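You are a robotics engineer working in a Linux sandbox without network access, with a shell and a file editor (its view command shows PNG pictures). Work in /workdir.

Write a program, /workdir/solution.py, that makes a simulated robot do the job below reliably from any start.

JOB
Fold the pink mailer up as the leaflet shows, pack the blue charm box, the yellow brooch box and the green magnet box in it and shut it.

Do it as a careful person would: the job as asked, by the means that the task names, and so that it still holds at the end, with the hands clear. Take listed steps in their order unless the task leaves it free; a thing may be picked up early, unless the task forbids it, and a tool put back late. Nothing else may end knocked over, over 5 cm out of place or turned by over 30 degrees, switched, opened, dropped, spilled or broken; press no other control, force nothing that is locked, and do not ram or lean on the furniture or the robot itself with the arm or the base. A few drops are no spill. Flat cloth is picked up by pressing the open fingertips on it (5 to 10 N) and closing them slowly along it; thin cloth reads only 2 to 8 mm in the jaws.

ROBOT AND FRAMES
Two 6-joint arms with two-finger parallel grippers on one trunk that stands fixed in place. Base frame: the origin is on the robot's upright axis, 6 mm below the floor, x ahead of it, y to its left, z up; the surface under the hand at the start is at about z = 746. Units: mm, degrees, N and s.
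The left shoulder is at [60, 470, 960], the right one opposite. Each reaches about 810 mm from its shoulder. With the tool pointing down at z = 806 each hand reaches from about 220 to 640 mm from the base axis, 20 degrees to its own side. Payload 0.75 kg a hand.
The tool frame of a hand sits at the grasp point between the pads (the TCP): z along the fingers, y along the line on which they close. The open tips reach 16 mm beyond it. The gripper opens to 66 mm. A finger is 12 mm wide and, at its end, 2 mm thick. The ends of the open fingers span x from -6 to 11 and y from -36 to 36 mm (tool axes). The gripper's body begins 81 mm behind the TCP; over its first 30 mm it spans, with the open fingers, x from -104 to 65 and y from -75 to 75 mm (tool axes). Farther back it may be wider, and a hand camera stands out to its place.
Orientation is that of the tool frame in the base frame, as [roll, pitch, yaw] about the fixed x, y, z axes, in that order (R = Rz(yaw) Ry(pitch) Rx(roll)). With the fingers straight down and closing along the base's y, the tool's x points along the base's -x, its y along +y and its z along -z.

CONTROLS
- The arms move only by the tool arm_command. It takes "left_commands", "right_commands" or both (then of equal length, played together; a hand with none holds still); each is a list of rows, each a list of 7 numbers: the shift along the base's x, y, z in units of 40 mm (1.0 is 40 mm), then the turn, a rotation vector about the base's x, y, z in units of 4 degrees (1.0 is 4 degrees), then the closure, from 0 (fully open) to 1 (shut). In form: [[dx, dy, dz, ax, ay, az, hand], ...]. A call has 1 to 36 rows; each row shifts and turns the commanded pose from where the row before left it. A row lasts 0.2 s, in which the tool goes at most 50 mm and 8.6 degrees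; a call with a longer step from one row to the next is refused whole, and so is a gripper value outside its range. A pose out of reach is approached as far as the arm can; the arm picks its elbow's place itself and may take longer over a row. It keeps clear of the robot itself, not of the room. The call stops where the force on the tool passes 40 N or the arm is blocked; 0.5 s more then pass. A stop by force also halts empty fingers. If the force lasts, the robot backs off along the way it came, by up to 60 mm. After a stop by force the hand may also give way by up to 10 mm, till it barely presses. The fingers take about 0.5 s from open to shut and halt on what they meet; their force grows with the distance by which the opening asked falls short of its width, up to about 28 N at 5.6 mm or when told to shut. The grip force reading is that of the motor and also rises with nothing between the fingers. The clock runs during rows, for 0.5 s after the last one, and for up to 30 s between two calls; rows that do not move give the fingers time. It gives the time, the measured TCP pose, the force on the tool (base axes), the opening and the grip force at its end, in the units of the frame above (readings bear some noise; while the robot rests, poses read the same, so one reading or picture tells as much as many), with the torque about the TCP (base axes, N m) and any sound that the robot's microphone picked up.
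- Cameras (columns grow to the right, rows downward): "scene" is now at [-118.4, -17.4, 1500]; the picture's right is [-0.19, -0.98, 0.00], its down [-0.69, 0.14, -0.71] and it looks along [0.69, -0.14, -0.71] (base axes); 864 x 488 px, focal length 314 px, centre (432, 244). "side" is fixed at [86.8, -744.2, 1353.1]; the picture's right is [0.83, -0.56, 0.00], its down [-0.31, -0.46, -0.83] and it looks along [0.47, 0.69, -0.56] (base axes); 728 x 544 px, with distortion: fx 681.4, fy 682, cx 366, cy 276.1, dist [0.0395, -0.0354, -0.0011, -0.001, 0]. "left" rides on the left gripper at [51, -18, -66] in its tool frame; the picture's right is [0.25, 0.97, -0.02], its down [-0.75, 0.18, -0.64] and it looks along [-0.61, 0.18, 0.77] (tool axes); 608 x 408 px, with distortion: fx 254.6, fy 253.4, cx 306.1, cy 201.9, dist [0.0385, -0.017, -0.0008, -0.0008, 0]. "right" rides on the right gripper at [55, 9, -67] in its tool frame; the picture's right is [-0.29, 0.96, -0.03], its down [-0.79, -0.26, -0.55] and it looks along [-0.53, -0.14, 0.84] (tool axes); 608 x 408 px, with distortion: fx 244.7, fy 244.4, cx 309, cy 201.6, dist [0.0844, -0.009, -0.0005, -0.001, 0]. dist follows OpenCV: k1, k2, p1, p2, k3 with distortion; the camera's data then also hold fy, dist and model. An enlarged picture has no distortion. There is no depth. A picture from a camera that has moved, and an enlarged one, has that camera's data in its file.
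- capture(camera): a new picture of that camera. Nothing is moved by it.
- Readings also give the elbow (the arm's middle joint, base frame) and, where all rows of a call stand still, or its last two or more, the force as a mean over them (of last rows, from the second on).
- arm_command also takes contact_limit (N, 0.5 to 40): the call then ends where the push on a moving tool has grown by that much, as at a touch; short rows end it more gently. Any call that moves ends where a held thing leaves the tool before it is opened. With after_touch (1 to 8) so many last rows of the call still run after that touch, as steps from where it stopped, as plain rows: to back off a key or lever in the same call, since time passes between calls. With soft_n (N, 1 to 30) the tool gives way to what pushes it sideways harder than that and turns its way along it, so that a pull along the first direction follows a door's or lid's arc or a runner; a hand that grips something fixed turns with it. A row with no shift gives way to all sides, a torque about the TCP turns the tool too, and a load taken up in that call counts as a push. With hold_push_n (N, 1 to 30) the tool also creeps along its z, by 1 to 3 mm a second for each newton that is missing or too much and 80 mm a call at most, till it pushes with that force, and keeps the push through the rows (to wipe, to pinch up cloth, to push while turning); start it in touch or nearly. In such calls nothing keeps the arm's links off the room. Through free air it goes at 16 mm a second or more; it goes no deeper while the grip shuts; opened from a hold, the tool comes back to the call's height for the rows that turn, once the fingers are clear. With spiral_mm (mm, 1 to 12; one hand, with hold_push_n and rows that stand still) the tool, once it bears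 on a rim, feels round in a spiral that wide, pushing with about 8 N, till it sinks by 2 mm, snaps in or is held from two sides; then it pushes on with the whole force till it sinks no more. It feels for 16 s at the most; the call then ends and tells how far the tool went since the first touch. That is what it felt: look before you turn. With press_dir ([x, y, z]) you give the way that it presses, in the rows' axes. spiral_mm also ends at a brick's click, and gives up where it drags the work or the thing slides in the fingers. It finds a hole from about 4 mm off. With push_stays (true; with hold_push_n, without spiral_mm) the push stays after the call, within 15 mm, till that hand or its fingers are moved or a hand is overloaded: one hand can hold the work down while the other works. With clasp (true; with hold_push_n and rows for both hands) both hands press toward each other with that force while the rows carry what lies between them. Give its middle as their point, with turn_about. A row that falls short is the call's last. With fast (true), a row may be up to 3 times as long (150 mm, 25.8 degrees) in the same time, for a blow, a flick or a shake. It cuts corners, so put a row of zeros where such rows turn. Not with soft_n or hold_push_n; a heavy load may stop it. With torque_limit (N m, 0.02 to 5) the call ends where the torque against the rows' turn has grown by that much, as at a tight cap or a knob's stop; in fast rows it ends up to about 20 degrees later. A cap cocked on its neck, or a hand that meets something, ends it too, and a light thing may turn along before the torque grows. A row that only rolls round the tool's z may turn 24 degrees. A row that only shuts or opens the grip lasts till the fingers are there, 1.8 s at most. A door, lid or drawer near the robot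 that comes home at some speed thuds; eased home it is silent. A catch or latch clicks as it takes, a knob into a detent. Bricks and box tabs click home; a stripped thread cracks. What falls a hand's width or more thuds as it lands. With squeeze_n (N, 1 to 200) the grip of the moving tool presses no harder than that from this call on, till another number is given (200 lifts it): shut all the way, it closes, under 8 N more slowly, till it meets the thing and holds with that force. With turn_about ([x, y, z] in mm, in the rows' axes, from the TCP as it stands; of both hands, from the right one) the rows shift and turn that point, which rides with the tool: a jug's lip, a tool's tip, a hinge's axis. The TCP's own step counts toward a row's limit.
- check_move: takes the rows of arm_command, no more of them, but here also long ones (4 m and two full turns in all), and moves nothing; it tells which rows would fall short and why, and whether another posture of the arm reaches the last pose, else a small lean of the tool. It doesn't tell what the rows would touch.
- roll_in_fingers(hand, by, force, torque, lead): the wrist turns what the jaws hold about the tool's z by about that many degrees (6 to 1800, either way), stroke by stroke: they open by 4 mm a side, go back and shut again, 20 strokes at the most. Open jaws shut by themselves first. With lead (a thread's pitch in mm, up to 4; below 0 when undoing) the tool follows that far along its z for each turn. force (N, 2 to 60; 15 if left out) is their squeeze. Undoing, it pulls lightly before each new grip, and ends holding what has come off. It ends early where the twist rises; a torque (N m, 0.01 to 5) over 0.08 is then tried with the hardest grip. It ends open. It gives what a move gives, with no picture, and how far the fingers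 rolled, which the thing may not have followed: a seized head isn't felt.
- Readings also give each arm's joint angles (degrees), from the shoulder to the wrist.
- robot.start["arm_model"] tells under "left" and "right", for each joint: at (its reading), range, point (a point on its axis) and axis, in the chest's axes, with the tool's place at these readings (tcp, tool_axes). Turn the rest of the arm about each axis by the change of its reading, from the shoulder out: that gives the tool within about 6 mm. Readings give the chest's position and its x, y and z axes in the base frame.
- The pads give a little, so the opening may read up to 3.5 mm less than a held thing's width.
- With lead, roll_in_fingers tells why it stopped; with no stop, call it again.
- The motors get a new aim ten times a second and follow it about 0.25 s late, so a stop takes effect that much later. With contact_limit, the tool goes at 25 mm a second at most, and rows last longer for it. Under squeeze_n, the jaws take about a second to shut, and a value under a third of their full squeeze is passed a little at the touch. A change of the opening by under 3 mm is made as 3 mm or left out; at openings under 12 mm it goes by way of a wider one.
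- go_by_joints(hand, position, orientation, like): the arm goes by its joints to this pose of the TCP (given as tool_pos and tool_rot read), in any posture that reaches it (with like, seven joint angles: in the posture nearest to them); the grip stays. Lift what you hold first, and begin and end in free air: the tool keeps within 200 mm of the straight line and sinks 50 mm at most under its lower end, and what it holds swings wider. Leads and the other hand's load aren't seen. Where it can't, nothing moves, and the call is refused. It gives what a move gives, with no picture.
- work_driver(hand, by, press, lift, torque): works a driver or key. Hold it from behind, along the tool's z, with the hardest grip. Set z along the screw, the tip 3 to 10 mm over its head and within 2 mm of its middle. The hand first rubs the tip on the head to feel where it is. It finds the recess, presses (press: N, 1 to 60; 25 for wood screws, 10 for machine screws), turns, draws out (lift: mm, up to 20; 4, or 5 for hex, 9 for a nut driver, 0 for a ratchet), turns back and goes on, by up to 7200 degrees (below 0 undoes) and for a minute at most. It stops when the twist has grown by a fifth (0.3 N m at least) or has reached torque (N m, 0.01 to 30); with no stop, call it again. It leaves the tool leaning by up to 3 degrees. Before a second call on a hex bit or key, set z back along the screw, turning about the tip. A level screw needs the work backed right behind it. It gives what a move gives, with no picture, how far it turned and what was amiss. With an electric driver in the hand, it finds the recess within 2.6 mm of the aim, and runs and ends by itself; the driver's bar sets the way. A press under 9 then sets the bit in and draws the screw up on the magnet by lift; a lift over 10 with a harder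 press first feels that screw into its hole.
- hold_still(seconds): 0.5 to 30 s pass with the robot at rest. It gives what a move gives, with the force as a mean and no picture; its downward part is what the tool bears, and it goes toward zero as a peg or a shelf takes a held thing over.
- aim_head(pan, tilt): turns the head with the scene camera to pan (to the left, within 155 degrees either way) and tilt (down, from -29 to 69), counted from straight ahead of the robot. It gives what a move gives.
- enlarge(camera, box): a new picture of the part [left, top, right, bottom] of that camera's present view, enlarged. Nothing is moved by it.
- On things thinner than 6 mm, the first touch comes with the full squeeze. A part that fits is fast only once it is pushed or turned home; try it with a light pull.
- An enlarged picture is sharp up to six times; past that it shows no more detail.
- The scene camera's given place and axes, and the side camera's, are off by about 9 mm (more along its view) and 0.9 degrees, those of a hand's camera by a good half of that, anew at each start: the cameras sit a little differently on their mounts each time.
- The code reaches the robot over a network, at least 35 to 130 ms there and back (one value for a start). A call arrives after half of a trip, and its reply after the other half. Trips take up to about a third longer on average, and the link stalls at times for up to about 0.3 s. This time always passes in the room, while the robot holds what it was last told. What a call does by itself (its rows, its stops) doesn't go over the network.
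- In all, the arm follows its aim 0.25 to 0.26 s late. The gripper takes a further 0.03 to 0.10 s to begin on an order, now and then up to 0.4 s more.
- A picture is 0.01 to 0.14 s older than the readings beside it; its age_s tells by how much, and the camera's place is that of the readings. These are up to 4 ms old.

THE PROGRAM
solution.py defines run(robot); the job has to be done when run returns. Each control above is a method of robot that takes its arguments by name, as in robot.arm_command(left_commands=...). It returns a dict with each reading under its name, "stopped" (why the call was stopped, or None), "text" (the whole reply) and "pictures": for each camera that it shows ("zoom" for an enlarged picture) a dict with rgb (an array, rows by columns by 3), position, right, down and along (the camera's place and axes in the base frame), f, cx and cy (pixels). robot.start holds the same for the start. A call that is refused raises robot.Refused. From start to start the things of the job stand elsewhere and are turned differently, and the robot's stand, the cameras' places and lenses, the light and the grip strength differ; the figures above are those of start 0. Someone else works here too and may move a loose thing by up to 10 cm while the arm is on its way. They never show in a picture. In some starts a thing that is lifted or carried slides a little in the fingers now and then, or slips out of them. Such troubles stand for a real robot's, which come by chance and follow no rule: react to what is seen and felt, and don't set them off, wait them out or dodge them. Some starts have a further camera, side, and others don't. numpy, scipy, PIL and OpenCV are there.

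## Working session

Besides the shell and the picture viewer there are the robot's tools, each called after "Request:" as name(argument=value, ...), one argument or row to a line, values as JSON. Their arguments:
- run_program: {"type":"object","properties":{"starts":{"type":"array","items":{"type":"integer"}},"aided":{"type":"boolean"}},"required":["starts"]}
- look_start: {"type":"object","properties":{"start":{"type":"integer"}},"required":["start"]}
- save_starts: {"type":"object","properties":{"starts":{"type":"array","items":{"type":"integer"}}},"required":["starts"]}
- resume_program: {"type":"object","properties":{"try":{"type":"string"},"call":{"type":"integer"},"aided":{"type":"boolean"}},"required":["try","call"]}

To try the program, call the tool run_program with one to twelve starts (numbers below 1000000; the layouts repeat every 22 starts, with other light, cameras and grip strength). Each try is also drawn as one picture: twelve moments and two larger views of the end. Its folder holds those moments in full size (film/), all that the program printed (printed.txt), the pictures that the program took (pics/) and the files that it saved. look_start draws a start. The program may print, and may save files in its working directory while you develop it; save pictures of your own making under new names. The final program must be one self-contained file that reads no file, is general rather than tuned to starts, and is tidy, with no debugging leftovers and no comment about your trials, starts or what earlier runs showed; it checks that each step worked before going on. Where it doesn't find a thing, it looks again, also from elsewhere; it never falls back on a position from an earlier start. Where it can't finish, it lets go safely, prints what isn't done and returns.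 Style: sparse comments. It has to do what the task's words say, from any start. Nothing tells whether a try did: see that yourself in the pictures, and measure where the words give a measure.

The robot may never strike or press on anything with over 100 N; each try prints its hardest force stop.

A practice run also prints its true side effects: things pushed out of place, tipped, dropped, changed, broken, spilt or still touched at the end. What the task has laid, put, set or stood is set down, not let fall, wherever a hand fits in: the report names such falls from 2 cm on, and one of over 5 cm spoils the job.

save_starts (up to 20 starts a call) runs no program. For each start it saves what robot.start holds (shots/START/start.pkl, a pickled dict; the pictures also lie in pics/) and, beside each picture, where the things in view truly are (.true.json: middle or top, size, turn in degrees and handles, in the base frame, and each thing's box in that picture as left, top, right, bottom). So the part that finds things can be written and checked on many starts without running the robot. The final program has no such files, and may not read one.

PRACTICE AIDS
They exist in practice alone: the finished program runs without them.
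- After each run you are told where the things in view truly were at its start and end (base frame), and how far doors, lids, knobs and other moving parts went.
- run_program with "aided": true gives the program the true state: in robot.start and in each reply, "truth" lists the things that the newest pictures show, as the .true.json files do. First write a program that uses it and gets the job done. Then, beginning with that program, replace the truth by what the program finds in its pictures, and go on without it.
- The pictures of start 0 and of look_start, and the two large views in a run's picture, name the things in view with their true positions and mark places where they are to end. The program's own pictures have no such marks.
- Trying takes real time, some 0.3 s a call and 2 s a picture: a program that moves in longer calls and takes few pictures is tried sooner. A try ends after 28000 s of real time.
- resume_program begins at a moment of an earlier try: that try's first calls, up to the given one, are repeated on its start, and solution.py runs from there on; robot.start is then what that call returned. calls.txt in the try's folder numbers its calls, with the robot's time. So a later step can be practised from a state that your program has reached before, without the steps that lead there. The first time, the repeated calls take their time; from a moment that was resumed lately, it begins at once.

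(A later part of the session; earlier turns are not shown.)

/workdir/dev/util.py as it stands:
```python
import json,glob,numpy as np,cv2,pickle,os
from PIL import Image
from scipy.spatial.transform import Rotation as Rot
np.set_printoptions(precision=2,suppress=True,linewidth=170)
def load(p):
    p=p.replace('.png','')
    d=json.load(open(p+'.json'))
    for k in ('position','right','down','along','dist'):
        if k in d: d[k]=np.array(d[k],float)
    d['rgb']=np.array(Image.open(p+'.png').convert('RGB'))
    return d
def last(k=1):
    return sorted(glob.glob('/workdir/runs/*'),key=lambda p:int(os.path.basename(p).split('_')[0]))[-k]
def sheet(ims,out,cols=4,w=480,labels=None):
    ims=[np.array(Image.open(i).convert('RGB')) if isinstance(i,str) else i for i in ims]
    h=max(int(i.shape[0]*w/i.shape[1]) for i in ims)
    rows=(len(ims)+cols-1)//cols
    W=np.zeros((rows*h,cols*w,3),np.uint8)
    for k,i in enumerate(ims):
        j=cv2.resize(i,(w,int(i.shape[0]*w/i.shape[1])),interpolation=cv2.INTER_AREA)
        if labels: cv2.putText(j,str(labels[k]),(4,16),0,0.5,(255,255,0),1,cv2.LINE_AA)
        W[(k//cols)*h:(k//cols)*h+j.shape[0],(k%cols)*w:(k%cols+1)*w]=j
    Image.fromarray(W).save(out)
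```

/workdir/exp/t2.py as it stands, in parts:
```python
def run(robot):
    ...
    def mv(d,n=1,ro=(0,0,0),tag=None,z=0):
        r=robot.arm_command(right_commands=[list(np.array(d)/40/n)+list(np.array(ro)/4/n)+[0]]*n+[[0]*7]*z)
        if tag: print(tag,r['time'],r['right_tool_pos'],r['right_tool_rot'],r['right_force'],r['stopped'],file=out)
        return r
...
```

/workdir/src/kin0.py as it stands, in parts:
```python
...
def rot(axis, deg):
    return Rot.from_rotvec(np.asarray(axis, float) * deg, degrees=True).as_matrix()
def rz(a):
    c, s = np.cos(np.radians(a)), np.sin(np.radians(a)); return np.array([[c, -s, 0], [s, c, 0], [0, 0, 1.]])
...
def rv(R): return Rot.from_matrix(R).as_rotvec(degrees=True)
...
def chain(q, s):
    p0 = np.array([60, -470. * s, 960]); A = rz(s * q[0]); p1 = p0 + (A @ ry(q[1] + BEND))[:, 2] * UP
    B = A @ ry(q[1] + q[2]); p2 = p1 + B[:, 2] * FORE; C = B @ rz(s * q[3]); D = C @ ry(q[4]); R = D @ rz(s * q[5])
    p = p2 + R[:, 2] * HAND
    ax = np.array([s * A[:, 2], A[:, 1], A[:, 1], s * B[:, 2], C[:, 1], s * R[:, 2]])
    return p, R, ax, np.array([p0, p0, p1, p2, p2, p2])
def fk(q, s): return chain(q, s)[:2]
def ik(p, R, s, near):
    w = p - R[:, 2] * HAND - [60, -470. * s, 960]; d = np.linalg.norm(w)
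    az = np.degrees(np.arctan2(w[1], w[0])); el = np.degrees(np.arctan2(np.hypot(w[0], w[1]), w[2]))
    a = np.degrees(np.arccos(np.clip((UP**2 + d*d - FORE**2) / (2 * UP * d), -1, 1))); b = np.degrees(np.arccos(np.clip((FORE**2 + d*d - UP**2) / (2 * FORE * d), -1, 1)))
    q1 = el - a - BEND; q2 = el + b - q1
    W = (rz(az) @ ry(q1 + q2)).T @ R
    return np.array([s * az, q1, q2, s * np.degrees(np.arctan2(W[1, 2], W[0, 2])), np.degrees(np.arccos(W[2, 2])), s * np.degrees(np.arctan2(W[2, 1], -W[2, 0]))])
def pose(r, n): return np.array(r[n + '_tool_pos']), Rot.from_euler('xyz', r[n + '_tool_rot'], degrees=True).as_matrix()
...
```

```bash
cd /workdir; cat runs/006*/o.txt | cut -c1-700
```

```text
a 5.1 [352.6, -222.0, 952.4] [-179.5, -0.7, -179.9] [-7.1, -7.3, -1.2] None
a 8.8 [353.1, -222.9, 951.9] [-179.4, -0.7, -179.9] [-7.8, -6.3, -1.9] None
{'stopped': None, 'text': 'every row is in reach', 'every row is in reach': '', 'truth': [{'name': 'pink mailer', 'centre': [407.0, -212.0, 747.0], 'size': [186.0, 113.0, 3.0], 'yaw': -87.0, 'tilt': 0, 'foot_top_z': [746.0, 749.0]}, {'name': 'blue charm box', 'centre': [514.0, 93.0, 759.0], 'size': [68.0, 44.0, 17.0], 'yaw': -51.0, 'tilt': 0, 'foot_top_z': [750.0, 767.0]}, {'name': 'pink mailer inside', 'top': [411.0, -212.0, 749.0], 'size': [142.0, 86.0], 'yaw': -87.0}, {'name': 'yellow brooch box', 'centre': [340.0, 71.0, 759.0], 'size': [68.0, 44.0, 17.0], 'yaw': -22.0, 'tilt': 0, 'foot_top_z': [750.0, 767.0]}, {'name': 'green magnet box', 'centre': [420.0, 90.0, 759.0], 'size': [68.0, 44
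right hand would fall short: row 6, 7, 8, 9 (row 6: the arm is stretched; short by 19.0 mm and 0.0 degrees; no clear posture reaches the last pose from here)
round 20.8 [352.4, -223.2, 951.7] [-179.5, -0.7, -179.9] [-7.0, -7.5, -2.2] None
round 32.6 [351.0, -222.9, 951.5] [-179.5, -0.7, -179.9] [-7.4, -7.0, -2.2] None
fast out 42.2 [350.4, -223.4, 952.2] [-179.5, -0.7, -180.0] [-7.8, -7.2, -1.3] None
fast out 51.9 [350.5, -222.7, 952.6] [-179.5, -0.7, -179.9] [-7.8, -7.0, -1.2] None
fast in 61.7 [350.8, -223.3, 952.6] [-179.5, -0.7, -179.9] [-7.1, -6.7, -1.4] None
fast in 71.3 [351.3, -223.6, 952.1] [-179.5, -0.7, -179.9] [-7.7, -6.5, -1.0] None
slow 85.3 [349.6, -223.0, 952.4] [-179.5, -0.7, -179.9] [-8.0, -6.6, -1.0] None
slow 99.4 [351.2, -222.5, 951.8] [-179.5, -0.6, -179.9] [-6.8, -6.3, -1.3] None
rotx 108.2 [350.7, -221.5, 953.5] [-179.7, -0.7, 179.9] [-5.3, -6.3, -1.2] None
rotx 117.1 [351.1, -223.6, 952.0] [-179.5, -0.6, -179.9] [-8.0, -6.7, -2.8] None
roty 125.9 [351.2, -222.2, 952.1] [-179.5, -0.8, 179.9] [-7.4, -7.7, -1.3] None
roty 134.8 [350.6, -223.8, 952.2] [-179.5, -0.8, -179.8] [-7.1, -7.5, -1.7] None
-roty 143.6 [351.0, -223.2, 952.3] [-179.4, -0.5, -179.7] [-8.3, -7.3, -2.0] None
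-roty 152.4 [351.2, -222.6, 953.3] [-179.5, -0.7, -179.7] [-7.3, -6.9, -1.3] None
rotz 161.3 [351.0, -223.8, 952.1] [-179.5, -0.6, -179.9] [-7.9, -7.2, -1.8] None
rotz 170.2 [350.2, -223.5, 952.1] [-179.5, -0.7, -179.8] [-7.4, -7.9, -1.5] None
down 177.1 [350.8, -223.3, 951.5] [-179.5, -0.7, -179.8] [-7.2, -7.3, -1.3] None
down 183.9 [351.7, -222.8, 951.2] [-179.5, -0.7, -179.8] [-6.9, -7.1, -2.0] None
cap 187.7 [349.8, -223.3, 951.4] [-179.5, -0.7, -179.8] [-6.6, -6.2, -1.6] None
cap 191.4 [351.8, -223.1, 952.8] [-179.5, -0.7, -179.8] [-6.4, -6.0, -2.0] None
hold 197.7 [351.9, -222.8, 952.1] [-179.5, -0.7, -179.8] [-7.1, -6.5, -2.1] None
hold 204.0 [350.7, -222.8, 952.1] [-179.5, -0.7, -179.8] [-8.5, -7.0, -1.7] None
head 208.9 [351.0, -223.0, 952.6] [-179.5, -0.7, -179.8] [-7.9, -6.9, -2.4] None
head 213.7 [349.9, -223.3, 952.9] [-179.5, -0.7, -179.7] [-7.1, -7.4, -1.2] None
other 218.2 [351.3, -223.3, 952.6] [-179.5, -0.7, -179.8] [-7.6, -6.6, -2.3] None
other 222.7 [351.8, -222.2, 951.0] [-179.5, -0.7, -179.8] [-6.7, -6.5, -1.8] None
```

```bash
cd /workdir; cat > src/vis0.py <<'EOF'
class View:
    def __init__(self, pic):
        self.rgb = np.asarray(pic['rgb']); self.pos = np.array(pic['position'], float)
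        self.R = Rot.from_matrix(np.column_stack([pic['right'], pic['down'], pic['along']])).as_matrix()
        self.f = np.array([pic['f'], pic.get('fy', pic['f'])]); self.c = np.array([pic['cx'], pic['cy']]) - 0.5
        self.dist = np.array(pic.get('dist', np.zeros(5)), float)
    def project(self, P, pos=None, R=None):
        Q = (P - (self.pos if pos is None else pos)) @ (self.R if R is None else R)
        z = np.maximum(Q[..., 2], 1e-3); x, y = Q[..., 0] / z, Q[..., 1] / z
        k1, k2, p1, p2, _ = self.dist; r2 = np.minimum(x * x + y * y, 3); g = 1 + k1 * r2 + k2 * r2 * r2
        return np.stack([x * g + 2 * p1 * x * y + p2 * (r2 + 2 * x * x), y * g + p1 * (r2 + 2 * y * y) + 2 * p2 * x * y], -1) * self.f + self.c
def pinkness(rgb):
    L = np.log(cv2.GaussianBlur(rgb.astype(np.float32), (0, 0), 0.7) + 12)
    return L[..., 0] + L[..., 2] - 2 * L[..., 1]
def sample(img, uv):
    return cv2.remap(img, uv[..., 0].astype(np.float32), uv[..., 1].astype(np.float32), cv2.INTER_LINEAR, borderMode=cv2.BORDER_REPLICATE)
EOF
cd dev; cat > a3.py <<'EOF'
from util import *
exec(open('../src/kin0.py').read()); exec(open('../src/vis0.py').read())
from scipy.optimize import least_squares
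CH=[[(-119.5,12),(-119.5,90.5)],[(-117,92),(-115,118),(-101,142.5),(-64,142.5)],[(-58,144),(-58,157.8)],[(-54.4,159),(-54.3,163),(-51,224.5),(-41,224.5)],[(-18,224.5),(18,224.5)],[(41,224.5),(51,224.5),(54.3,163),(54.4,159)],[(58,157.8),(58,144)],[(64,142.5),(101,142.5),(115,118),(117,95)],[(129,101),(141,116),(155,128),(169,136),(204,136),(222,84)],[(232,78),(268,78)],[(286,60),(286,0)],[(41,89.5),(18,89.5)],[(18,85),(41,85)],[(-18,89.5),(-41,89.5)],[(-41,85),(-18,85)]]
SEG=[(np.array(a,float),np.array(b,float)) for c in CH for a,b in zip(c,c[1:])]
P=[];N=[];ID=[];TT=[]
for i,(a,b) in enumerate(SEG):
    L=np.linalg.norm(b-a); d=(b-a)/L; n=np.array([-d[1],d[0]])
    for t in np.linspace(2.5/L,1-2.5/L,max(2,int(L/3))):
        for s in (1,-1): P.append(np.r_[(a+t*(b-a))*[1,s],0]); N.append(np.r_[n*[1,s],0]); ID.append(i); TT.append(t)
P=np.array(P);N=np.array(N);ID=np.array(ID);TT=np.array(TT)
def fit(v,spans=(40,25,15,8,5,4,4)):
    pk=pinkness(v.rgb); F=cv2.GaussianBlur(v.rgb.astype('f4'),(0,0),0.5); ch=F[...,0]+F[...,2]-2*F[...,1]; h,w=pk.shape
    dark=cv2.morphologyEx((F.max(2)<60).astype('u1'),cv2.MORPH_OPEN,np.ones((9,9))); dark=cv2.dilate(dark,np.ones((11,11)))
    for sp in spans:
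        uv=v.project(P); t=v.project(P+np.cross(N,[0,0,1])*.5)-uv; n=np.c_[-t[:,1],t[:,0]]; n/=np.linalg.norm(n,axis=1)[:,None]+1e-9
        sc=((v.project(P+N*.5)-uv)*n).sum(1)*2; n*=np.sign(sc)[:,None]; sc=abs(sc)
        ok=(uv>4).all(1)&(uv<[w-4,h-4]).all(1)&((P-v.pos)@v.R[:,2]>20)
        if sp>8: ok&=ID<len(SEG)-4
        else: ok&=(ID<len(SEG)-4)|(sc>1)
        s=np.arange(-sp,sp+.1,.5); pr=sample(ch,uv[:,None]+n[:,None]*s[None,:,None]); g=np.zeros_like(pr); g[:,2:-2]=pr[:,:-4]-pr[:,4:]
        k=np.clip((g*(1-.4*abs(s)/sp)).argmax(1),3,len(s)-4); r=np.arange(len(k)); W=np.clip(g-.4*g[r,k][:,None],0,None)*(abs(s[None]-s[k][:,None])<2.6); off=(W*s).sum(1)/(W.sum(1)+1e-9)
        q=uv+n*off[:,None]; ok&=(g[r,k]>14)&(sample(dark,q[None])[0]==0)
        f=lambda x:((v.project(P[ok],v.pos+x[:3],rot(x[3:],1)@v.R)-q[ok])*n[ok]).sum(1)
        o=least_squares(lambda x:np.r_[f(x),x[:3]*(.3 if sp>8 else .01)],np.zeros(6),loss='cauchy',f_scale=max(.5,sp/8)); x=o.x; res=f(x); v.pos=v.pos+x[:3]; v.R=rot(x[3:],1)@v.R
    sd=np.sqrt(np.diag(np.linalg.inv(o.jac.T@o.jac)))
    return ok,-res/sc[ok],np.median(abs(res)),sd,sc[ok]
if __name__=='__main__':
  data={}
  for it in range(4):
    RES=[];out={}
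    for run,yaw in (('005_start0',3.25),('005_start8',-15.2)):
        D=pickle.load(open(f'../runs/{run}/log.pkl','rb')); m=np.array(D['T']['pink mailer']['centre'])+[0,0,1.5]; M=rz(yaw); out[run]=[]
        for l in [dict(pic=z) for z in D['Z']]+D['log']:
            if 'pic' not in l: continue
            v=View(l['pic']); p0,R0=v.pos.copy(),v.R.copy(); v.pos=(v.pos-m)@M; v.R=M.T@v.R
            ok,e,med,sd,sc=fit(v); p1=M@v.pos+m; R1=M@v.R
            if med<.6: RES.append(np.c_[np.where(ok)[0],e,sc])
            if 'r' in l: out[run].append(dict(r=l['r'],p0=p0,R0=R0,p1=p1,R1=R1,med=med,sd=sd,n=ok.sum()))
            if it==3 and (len(out[run])<8): print(ok.sum(),med.round(2),p1-p0,rv(R1@R0.T),sd)
    RES=np.vstack(RES); idx=RES[:,0].astype(int)
    for i in range(len(SEG)):
        k=ID[idx]==i; A=np.c_[1-TT[idx[k]],TT[idx[k]]]
        c=least_squares(lambda c:(A@c-RES[k,1])*RES[k,2],[0,0],loss='cauchy',f_scale=.4).x
        j=ID==i; P[j]+=N[j]*(c[0]*(1-TT[j])+c[1]*TT[j])[:,None]; n=N[j][0,:2]; SEG[i]=(SEG[i][0]+n*c[0],SEG[i][1]+n*c[1])
  print([(a.round(1).tolist(),b.round(1).tolist()) for a,b in SEG])
  pickle.dump(out,open('pnp.pkl','wb'))
EOF
time python3 a3.py
```

```text
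518 0.11 [ 4.09 -3.82 -9.96] [0.24 0.24 0.34] [0.53 1.07 0.87 0.06 0.05 0.04]
239 0.15 [ 3.59 -2.89 -9.9 ] [0.18 0.23 0.32] [0.88 1.46 1.2  0.09 0.08 0.05]
224 0.14 [ 4.15 -3.91 -9.69] [0.24 0.26 0.34] [0.84 1.58 1.44 0.11 0.07 0.05]
272 0.12 [ 3.01 -4.79 -9.85] [0.29 0.2  0.37] [0.7  1.05 0.82 0.06 0.05 0.04]
160 0.08 [ 8.35 -8.61  7.02] [2.21 2.   0.04] [1.92 1.78 1.   0.19 0.33 0.28]
312 0.1 [-3.28 -0.42 -0.68] [ 1.35  3.47 -1.41] [0.46 0.75 0.35 0.11 0.08 0.05]
423 0.1 [ 9.53 -1.51  8.77] [ 4.16 -0.41 -1.56] [0.39 0.35 0.44 0.07 0.07 0.03]
262 0.11 [-0.16  0.14  4.31] [ 1.24  2.12 -1.96] [0.34 0.66 0.33 0.11 0.07 0.06]
278 0.11 [-5.55 -3.5   0.41] [ 2.31  2.72 -1.2 ] [0.73 0.39 0.35 0.08 0.1  0.06]
191 0.09 [-3.5  -6.38 -4.62] [ 0.89  3.68 -1.58] [0.62 0.71 0.21 0.16 0.11 0.08]
212 0.09 [-0.33 -1.64  0.79] [ 0.49  2.25 -2.34] [0.36 0.32 0.45 0.06 0.09 0.06]
518 0.09 [-11.39   4.35  21.05] [0.01 0.73 0.33] [0.44 1.01 0.7  0.05 0.04 0.03]
195 0.1 [-12.41   4.15  19.51] [0.01 0.64 0.34] [0.86 1.85 1.61 0.11 0.09 0.05]
202 0.1 [-12.24   4.07  18.81] [-0.03  0.64  0.35] [0.87 1.69 1.6  0.1  0.08 0.05]
261 0.1 [-12.11   4.14  20.99] [0.02 0.7  0.34] [0.56 1.12 0.76 0.05 0.04 0.04]
175 0.05 [ -1.54  -3.24 -12.62] [-6.46 -3.68  1.81] [1.49 0.66 0.63 0.17 0.19 0.23]
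284 0.06 [ 6.9  12.78 -3.45] [-2.97 -5.87  2.52] [0.58 0.71 0.41 0.12 0.1  0.04]
341 0.06 [-1.14  7.86 -9.45] [-6.58  1.97  2.26] [0.31 0.28 0.36 0.06 0.06 0.04]
214 0.06 [10.51 11.38 -2.34] [-3.31 -3.4   3.34] [0.83 1.69 0.85 0.21 0.12 0.21]
329 0.08 [  6.65   1.04 -12.69] [-3.54 -7.05  1.5 ] [0.29 0.41 0.41 0.07 0.06 0.05]
237 0.07 [ 0.12 13.67 -3.69] [-4.55 -2.22  2.32] [0.91 0.66 0.53 0.14 0.11 0.09]
224 0.08 [ 1.13 18.93 -1.37] [-2.69 -5.05  3.27] [0.62 0.44 0.17 0.1  0.12 0.06]
[([-119.5, 12.0], [-119.5, 90.5]), ([-117.4, 92.0], [-115.6, 118.0]), ([-115.3, 118.2], [-101.5, 142.8]), ([-101.0, 142.6], [-64.0, 142.6]), ([-58.1, 144.0], [-58.0, 157.8]), ([-53.9, 159.0], [-53.7, 163.0]), ([-53.9, 163.0], [-50.9, 224.5]), ([-51.0, 224.3], [-41.0, 224.4]), ([-18.0, 224.3], [18.0, 224.3]), ([41.0, 224.4], [51.0, 224.2]), ([50.9, 224.5], [53.9, 163.0]), ([53.7, 163.0], [53.8, 159.0]), ([58.0, 157.8], [58.2, 144.0]), ([64.0, 142.6], [101.0, 142.6]), ([101.5, 142.8], [115.4, 118.2]), ([115.7, 118.1], [117.2, 95.0]), ([128.0, 101.8], [140.5, 116.4]), ([140.7, 116.4], [155.2, 127.8]), ([155.2, 127.7], [168.9, 136.3]), ([169.0, 136.2], [204.0, 136.1]), ([203.8, 135.9], [222.2, 84.1]), ([232.0, 77.6], [268.0, 77.5]), ([286.0, 60.0], [286.1, 0.0]), ([41.0, 89.1], [18.0, 89.1]), ([18.0, 84.7], [41.0, 84.7]), ([-18.0, 89.1], [-41.0, 89.1]), ([-41.0, 84.7], [-18.0, 84.7])]
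real	0m21.319s
user	0m21.027s
sys	0m0.368s
```

```bash
cd /workdir/dev; cat > a4.py <<'EOF'
from util import *
exec(open('../src/kin0.py').read())
from scipy.optimize import least_squares
out=pickle.load(open('pnp.pkl','rb'))
def grav(q):
    p,R,ax,pt=chain(q,1); M=[(0.8,pt[1]*.35+pt[2]*.65,2),(0.7,(pt[2]+pt[3])/2,3),(0.75,pt[3]+R[:,2]*100-R[:,0]*20,6)]
    t=np.zeros(6)
    for m,c,k in M: t[:k]+=(np.cross(ax,(c-pt)/1000)@[0,0,-9.81*m])[:k]
    return t
for run,L in out.items():
    L=[l for l in L if l['med']<.3 and l['sd'][:3].max()<2.5]; print(run,len(L))
    for l in L:
        l['p'],l['R']=pose(l['r'],'right'); l['q']=ik(l['p'],l['R'],1,None); l['g']=grav(l['q'])
    cp=np.array([(l['p0']-l['p'])@l['R'] for l in L]); cR=Rot.from_matrix([l['R'].T@l['R0'] for l in L]).mean().as_matrix(); print(cp.mean(0),cp.std(0)); cp=cp.mean(0)
    def mk(name,x,l):
        p,R=l['p'],l['R']
        if name=='world': return p+x[:3],rot(x[3:6],1)@R
        if name=='worldlin': d=(p-[400,-250,900])/100; return p+x[:3]+x[6:15].reshape(3,3)@d,rot(x[3:6]+x[15:24].reshape(3,3)@d,1)@R
        if name=='off': p,R=fk(l['q']+x[:6],1); return p+x[6:9],R
        if name=='sag': p,R=fk(l['q']+x[:6]+x[9:15]*l['g'],1); return p+x[6:9],R
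        if name=='lash': p,R=fk(l['q']+x[:6]+x[9:15]*l['g']+x[15:21]*np.tanh(l['g']/.03),1); return p+x[6:9],R
        if name=='off+w': p,R=fk(l['q']+x[:6],1); return p+x[6:9],rot(x[9:12],1)@R
        if name=='sag+w': p,R=fk(l['q']+x[:6]+x[12:18]*l['g'],1); return p+x[6:9],rot(x[9:12],1)@R
        if name=='lash+w': p,R=fk(l['q']+x[:6]+x[12:18]*l['g']+x[18:24]*np.tanh(l['g']/.03),1); return p+x[6:9],rot(x[9:12],1)@R
    for name,n in (('world',6),('worldlin',24),('off',9),('sag',15),('lash',21),('off+w',12),('sag+w',18),('lash+w',24)):
        def f(x):
            o=[]
            for l in L:
                p,R=mk(name,x[6:],l); Rt=l['R1']@(rot(x[3:6],1)@cR).T; pt=l['p1']-Rt@(cp+x[:3])
                o.append(np.r_[pt-p,rv(Rt@R.T)*4])
            return np.array(o)
        o=least_squares(lambda x:np.r_[f(x).ravel(),x*.05],np.zeros(n+6),loss='soft_l1'); e=f(o.x)
        print(name,'rms',np.sqrt((e**2).mean(0))/[1,1,1,4,4,4],'cam',o.x[:6].round(1),'\n    ',o.x[6:].round(1))
EOF
time python3 a4.py
```

```text
005_start0 45
[ 55.86   8.66 -67.04] [0.17 0.14 0.16]
world rms [3.55 2.12 3.21 0.71 0.36 0.57] cam [-4.8  2.5  1.  -0.2 -0.6 -2.6] 
     [-0.7 -4.2  4.9  1.9  2.2 -3.9]
worldlin rms [2.27 1.81 2.25 0.38 0.24 0.35] cam [-4.9  3.3 -0.9 -0.4 -0.4 -1.8] 
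     [ 0.1 -4.   3.6  2.   2.1 -3.1  1.6 -3.  -1.2  1.7 -1.8  1.4  2.  -3.  -1.4  0.8 -0.8  0.2  0.1  0.4  0.4  0.7  0.   0.8]
off rms [0.24 0.26 0.24 0.13 0.08 0.05] cam [-4.8  1.8 -4.1 -0.4 -0.6 -1.7] 
     [-0.9  0.  -0.1  3.2  1.1  0.8  3.1 -3.5  0.3]
sag rms [0.23 0.26 0.24 0.07 0.07 0.05] cam [-4.7  1.8 -4.8 -0.4 -0.5 -1.7] 
     [-0.9 -0.   0.1  3.3  1.1  0.7  3.  -3.6 -0.6  0.   0.  -0.1 -0.5 -0.1 -0.3]
lash rms [0.23 0.26 0.24 0.07 0.07 0.05] cam [-4.7  1.8 -4.8 -0.4 -0.5 -1.7] 
     [-0.9 -0.   0.   3.3  1.1  0.7  3.  -3.6 -0.6  0.   0.  -0.1 -0.5 -0.2 -1.7  0.  -0.   0.   0.   0.   0.1]
off+w rms [0.26 0.25 0.27 0.07 0.06 0.05] cam [-4.8  1.8 -4.5 -0.4 -0.6 -1.7] 
     [-0.9  0.2  0.   3.3  1.   0.7  3.9 -3.2  1.6  0.1 -0.3  0. ]
sag+w rms [0.24 0.24 0.24 0.06 0.06 0.04] cam [-4.7  1.8 -4.8 -0.4 -0.6 -1.7] 
     [-0.9  0.2  0.   3.3  1.   0.7  3.5 -3.4  0.9  0.1 -0.2  0.  -0.  -0.  -0.  -0.3 -0.1 -0.1]
lash+w rms [0.24 0.24 0.24 0.06 0.06 0.04] cam [-4.7  1.8 -4.8 -0.4 -0.6 -1.7] 
     [-0.9  0.1  0.   3.3  1.   0.7  3.5 -3.4  0.9  0.1 -0.2  0.  -0.  -0.  -0.  -0.3 -0.2 -1.2 -0.   0.1  0.   0.   0.   0.1]
005_start8 44
[ 50.48   6.36 -65.42] [0.13 0.14 0.15]
world rms [6.18 5.33 5.51 0.64 0.75 0.74] cam [-6.9  1.6  6.4 -0.2 -0.2  5.8] 
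     [ 3.   3.1 -1.3 -5.1 -2.6  7.9]
worldlin rms [4.43 4.26 4.79 0.35 0.38 0.47] cam [-7.4  0.9  6.4  0.2 -0.2  4.3] 
     [ 6.1  5.9  3.  -4.7 -3.4  6.3 -1.1  5.4  4.6 -1.3  3.9 -1.9 -1.   5.3  5.3 -0.7  0.5 -0.7  0.1 -1.1 -0.7 -0.9 -0.2 -1.5]
off rms [0.71 0.98 1.39 0.35 0.21 0.1 ] cam [-6.1  0.   7.4  0.3 -0.2  1. ] 
     [ 1.7  0.2  0.1 -6.5 -0.7  1.6 -2.   6.2  0.3]
sag rms [0.75 0.89 1.36 0.32 0.22 0.09] cam [-5.9 -0.   6.2  0.3 -0.1  1. ] 
     [ 1.7 -0.2  0.3 -6.5 -0.8  1.6 -1.3  6.5 -1.4 -0.   0.  -0.  -0.3 -0.5  0.1]
lash rms [0.74 0.92 1.36 0.32 0.21 0.09] cam [-5.9 -0.   6.2  0.4 -0.1  1. ] 
     [ 1.7 -0.1  0.1 -6.5 -0.8  1.6 -1.4  6.5 -1.2  0.   0.   0.  -0.2  0.1  0.3 -0.  -0.1  0.1 -0.  -0.1 -0. ]
off+w rms [0.27 0.5  0.91 0.06 0.06 0.06] cam [-6.1 -0.1  7.2  0.2 -0.2  1. ] 
     [ 1.6  0.4  0.2 -5.8 -0.8  1.6 -0.7  5.3  2.  -0.7 -0.6  0.4]
sag+w rms [0.28 0.48 0.9  0.06 0.06 0.06] cam [-6.1 -0.1  7.   0.2 -0.1  1.1] 
     [ 1.6  0.3  0.3 -5.8 -0.8  1.6 -0.8  5.3  1.3 -0.7 -0.6  0.4  0.   0.  -0.1 -0.1 -0.2 -0. ]
lash+w rms [0.29 0.48 0.9  0.06 0.06 0.06] cam [-6.1 -0.1  7.   0.2 -0.1  1.1] 
     [ 1.6  0.2  0.2 -5.8 -0.7  1.6 -0.8  5.3  1.3 -0.7 -0.6  0.4  0.   0.  -0.1 -0.  -0.2 -0.1 -0.   0.2  0.2 -0.  -0.   0. ]
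real	0m22.609s
user	0m22.752s
sys	0m0.048s
```

```bash
cd /workdir/dev; cat > a5.py <<'EOF'
from util import *
exec(open('../src/kin0.py').read()); exec(open('../src/vis0.py').read())
from scipy.optimize import least_squares
def finger(g,half,s):
    x0,x1,y0,t,a0,a1,bi,bo=g; o=[]
    for L in (0,42):
        for x,y in ((x0-a0*L,y0+bi*L),(x1+a1*L,y0+bi*L),(x1+a1*L,y0+t+bo*L),(x0-a0*L,y0+t+bo*L)): o.append([x,s*(half+y),16-L])
    return np.array(o)
V=[]
for s in range(22):
    d=pickle.load(open(f'../shots/{s}/start.pkl','rb'))
    for n in ('left','right'):
        v=View(d['pictures'][n]); p,R=pose(d,n); v.pos=(v.pos-p)@R; v.R=R.T@v.R; v.half=d[n+'_grip_width']/2; v.x=np.zeros(6); v.g=cv2.GaussianBlur(v.rgb.astype('f4').mean(2),(0,0),.5); V.append(v)
g=np.array([-2.5,7.5,0,1,.4,.355,.068,.4])
def meas(v,sp):
    O=[]
    for s in (1,-1):
        F=finger(g,v.half,s); pr=lambda P:v.project(P,v.pos+v.x[:3],rot(v.x[3:],1)@v.R); uv=pr(F); H=cv2.convexHull(uv.astype('f4'),returnPoints=False)[:,0]
        for a,b in zip(H,np.roll(H,1)):
            L=np.linalg.norm(uv[a]-uv[b])
            if (a>3 and b>3) or L<6: continue
            t=np.linspace(2.5/L,1-2.5/L,int(L/4) if L>25 else 6); W=np.zeros((len(t),8)); W[:,a]=1-t; W[:,b]=t; q=pr(W@F); d=(uv[b]-uv[a])/L; n=np.array([d[1],-d[0]]); n*=np.sign(n@(uv[a]-uv.mean(0)))
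            ss=np.arange(-sp,sp+.1,.5); P=sample(v.g,q[:,None]+n*ss[None,:,None]); G=np.zeros_like(P); G[:,2:-2]=P[:,4:]-P[:,:-4]; G2=G.copy(); G2[:,4:]/=(P[:,:-4]+10)**1.5
            k=G2.argmax(1); r=np.arange(len(k)); w=np.clip(G-.4*G[r,k][:,None],0,None)*(abs(ss[None]-ss[k][:,None])<2.6); off=(w*ss).sum(1)/(w.sum(1)+1e-9)
            O.append(np.c_[W*(s>0),W*(s<0),q+n*off[:,None],np.tile(n,(len(t),1))][G[r,k]>10])
    v.O=np.vstack(O)
def res(v,x,g): return ((v.project(v.O[:,:16]@np.r_[finger(g,v.half,1),finger(g,v.half,-1)],v.pos+x[:3],rot(x[3:],1)@v.R)-v.O[:,16:18])*v.O[:,18:]).sum(1)
PW=np.r_[[1/3]*3,[1/.35]*3]
for sp in (30,20,10,6):
    for v in V: meas(v,sp); v.x=least_squares(lambda x:np.r_[res(v,x,g),x*PW*3],v.x,loss='soft_l1',f_scale=sp/6).x
from scipy.sparse import lil_matrix
for sp in (6,4,3):
    for v in V: meas(v,sp)
    def f(X): return np.concatenate([np.r_[np.arctan(res(v,X[8+6*i:14+6*i],X[:8])),X[8+6*i:14+6*i]*PW*.5] for i,v in enumerate(V)])
    X=np.r_[g,np.ravel([v.x for v in V])]; S=lil_matrix((len(f(X)),len(X))); k=0
    for i,v in enumerate(V): n=len(v.O)+6; S[k:k+n,:8]=1; S[k:k+n,8+6*i:14+6*i]=1; k+=n
    X=least_squares(f,X,jac_sparsity=S,x_scale='jac',max_nfev=30).x; g=X[:8]
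    for i,v in enumerate(V): v.x=X[8+6*i:14+6*i]
    print(g.round(3).tolist(),np.median(abs(f(X))))
A=np.array([v.x for v in V]); print(A.mean(0),A.std(0)); print(V[1].x,V[17].x)
A=np.array([v.pos for v in V]); print(A.min(0),A.max(0))
ims=[]
for v in V[:4]:
    im=cv2.resize((255*(v.rgb/255.)**.6).astype('u1'),None,fx=4,fy=4,interpolation=cv2.INTER_CUBIC)
    for s in (1,-1):
        uv=((v.project(finger(g,v.half,s),v.pos+v.x[:3],rot(v.x[3:],1)@v.R)+.5)*4).astype(int)
        for a in range(4): cv2.line(im,tuple(uv[a]),tuple(uv[a+4]),(255,0,0)); cv2.line(im,tuple(uv[a]),tuple(uv[(a+1)%4]),(255,0,0))
        x,y=uv[0]; ims.append(im[y-100:y+200,x-150:x+150])
sheet(ims,'/workdir/pics/s.png',4,300)
EOF
time python3 a5.py
```

```text
[-4.548, 7.938, 1.827, 1.605, 0.351, 0.19, 0.104, 0.452] 0.2070440023649896
[-3.314, 8.104, 0.978, 1.409, 0.364, 0.204, 0.102, 0.428] 0.10041648779095977
[-2.343, 8.045, 0.539, 1.484, 0.367, 0.201, 0.103, 0.438] 0.05356238789675331
[-0.03  1.18  0.4  -0.04  0.01  0.04] [4.21 2.88 4.55 0.31 0.31 0.71]
[-5.19  4.03 -4.98 -0.07 -0.42  0.07] [-6.    0.29  6.69  0.4  -0.04  1.06]
[ 45.13 -19.65 -69.25] [ 55.69  20.28 -62.62]
real	0m8.441s
user	0m8.359s
sys	0m0.209s
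```

View /workdir/pics/s.png

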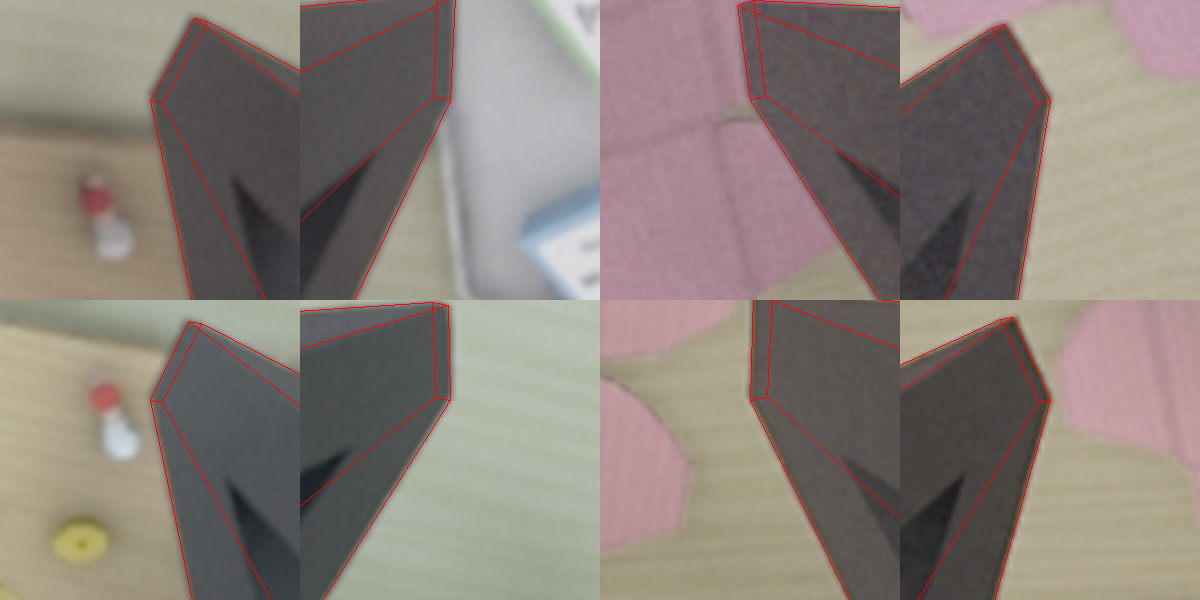

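```bash
cd /workdir/dev; cat > a6.py <<'EOF'
from util import *
exec(open('../src/kin0.py').read())
from scipy.optimize import least_squares
src=open('a4.py').read(); exec(src[src.index('def grav'):src.index('for run')])
for run in ('005_start0','005_start8'):
    D=pickle.load(open(f'../runs/{run}/log.pkl','rb'))
    cmd=pose(D['start'],'right'); L=[]
    for l in D['log'][1:]:
        p,R=l['cmd']; q0=ik(*cmd,1,None); q1=ik(p,R,1,None)
        qa=ik(cmd[0]+(p-cmd[0])*.93,fk(q0+(q1-q0)*.93,1)[1],1,None); cmd=(p,R)
        pm,Rm=pose(l['r'],'right'); q=ik(pm,Rm,1,None); _,_,ax,pt=chain(q,1)
        L.append(dict(p=p,R=R,dq=q1-qa,q=q,g=grav(q),J=np.r_[np.cross(ax,pm-pt).T*np.pi/180,ax.T*4],pm=pm,Rm=Rm,F=l['r']['right_force']))
    def f(x):
        o=[]
        for l in L:
            e=x[6:12]*np.clip(l['dq']/.7,-1,1)-x[12:18]*l['g']
            o.append(np.r_[l['p']+x[:3]-l['pm'],4*rv(l['R']@rot(x[3:6],1)@l['Rm'].T)]-l['J']@e)
        return np.array(o)
    o=least_squares(lambda x:np.r_[f(x).ravel(),x*.1],np.zeros(18),loss='soft_l1'); e=f(o.x)
    print(o.x.round(2)); print(np.sqrt((e**2).mean(0)),np.median(abs(e),0)); print(e[:,:3].T.round(0))
EOF
python3 a6.py
```

```text
[-2.77  4.51  7.41 -0.73 -0.77  0.03  0.17  0.98  0.33  0.09  0.12  0.23  0.    0.18  0.16  0.57  0.2  -0.47]
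[2.56 1.89 2.85 1.01 1.43 0.62] [1.84 1.21 1.25 0.64 0.64 0.41]
[[-4. -1. -0. -3.  0.  2.  1.  2.  2.  5.  3.  4.  2.  5.  2.  2.  1. -1.  1.  1.  2.  1.  4.  3.  2. -1.  2. -1. -2.  1. -1. -1.  1. -0. -1. -3. -3. -1. -4. -4. -6.
  -4. -4. -2. -3. -2.]
 [ 7.  4.  1.  3.  0.  1.  1.  2.  0.  2. -1. -2.  0. -1. -3. -1. -0. -1.  1.  0. -0. -1.  0. -0. -3. -3. -1. -1. -0. -3. -0.  0. -1.  1. -0. -2.  0.  1.  2.  2.  2.
   1.  0. -2.  0. -2.]
 [ 0. -1.  1. -0. -0. -1.  1.  4.  0.  3.  5.  0.  1.  8. -3. -1.  6. -5. -2.  0. -1. -2.  4.  2.  2.  5.  8.  0.  1.  1.  1. -1. -1. -1. -2. -3. -2. -1. -2.  2. -3.
  -1. -3.  0. -0.  0.]]
[ 1.87 -6.2   1.7  -0.45 -0.98  0.1   0.16  1.22  0.46  0.21  0.2   0.19  0.    0.21  0.11  0.45 -0.67 -0.24]
[3.95 2.36 2.89 0.83 1.2  0.64] [2.97 1.55 2.09 0.37 0.65 0.45]
[[ 4.  0.  2. -0. -0.  1.  3.  1.  1.  2.  3.  4.  2.  3.  5.  3.  5.  3.  2.  1. -1. -0. -1.  0.  1.  2.  2.  1. -1. -3. -4. -3. -6. -5. -6. -5. -3. -6. -5. -6. -9.
  -5. -6. -7. -5. -7.]
 [-4. -1. -3. -3. -3. -6. -4. -3. -3. -6. -3. -3. -3. -2. -0. -1.  1.  0. -1.  1.  3.  1.  1. -0.  1. -1. -0.  1.  2.  0. -1.  2.  2.  1. -0.  1.  3.  2.  3.  3.  2.
   1.  3.  1. -0. -0.]
 [ 0. -3. -4. -2. -6. -4. -3. -2.  2. -1. -4. -1. -1. -3.  2. -1. -0. -7.  1. -6. -4.  0. -1.  2.  2.  5.  7.  1.  3.  1.  2.  3. -1. -0.  0. -2.  1. -1. -0.  3.  0.
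   1.  2.  3.  3.  2.]]
```

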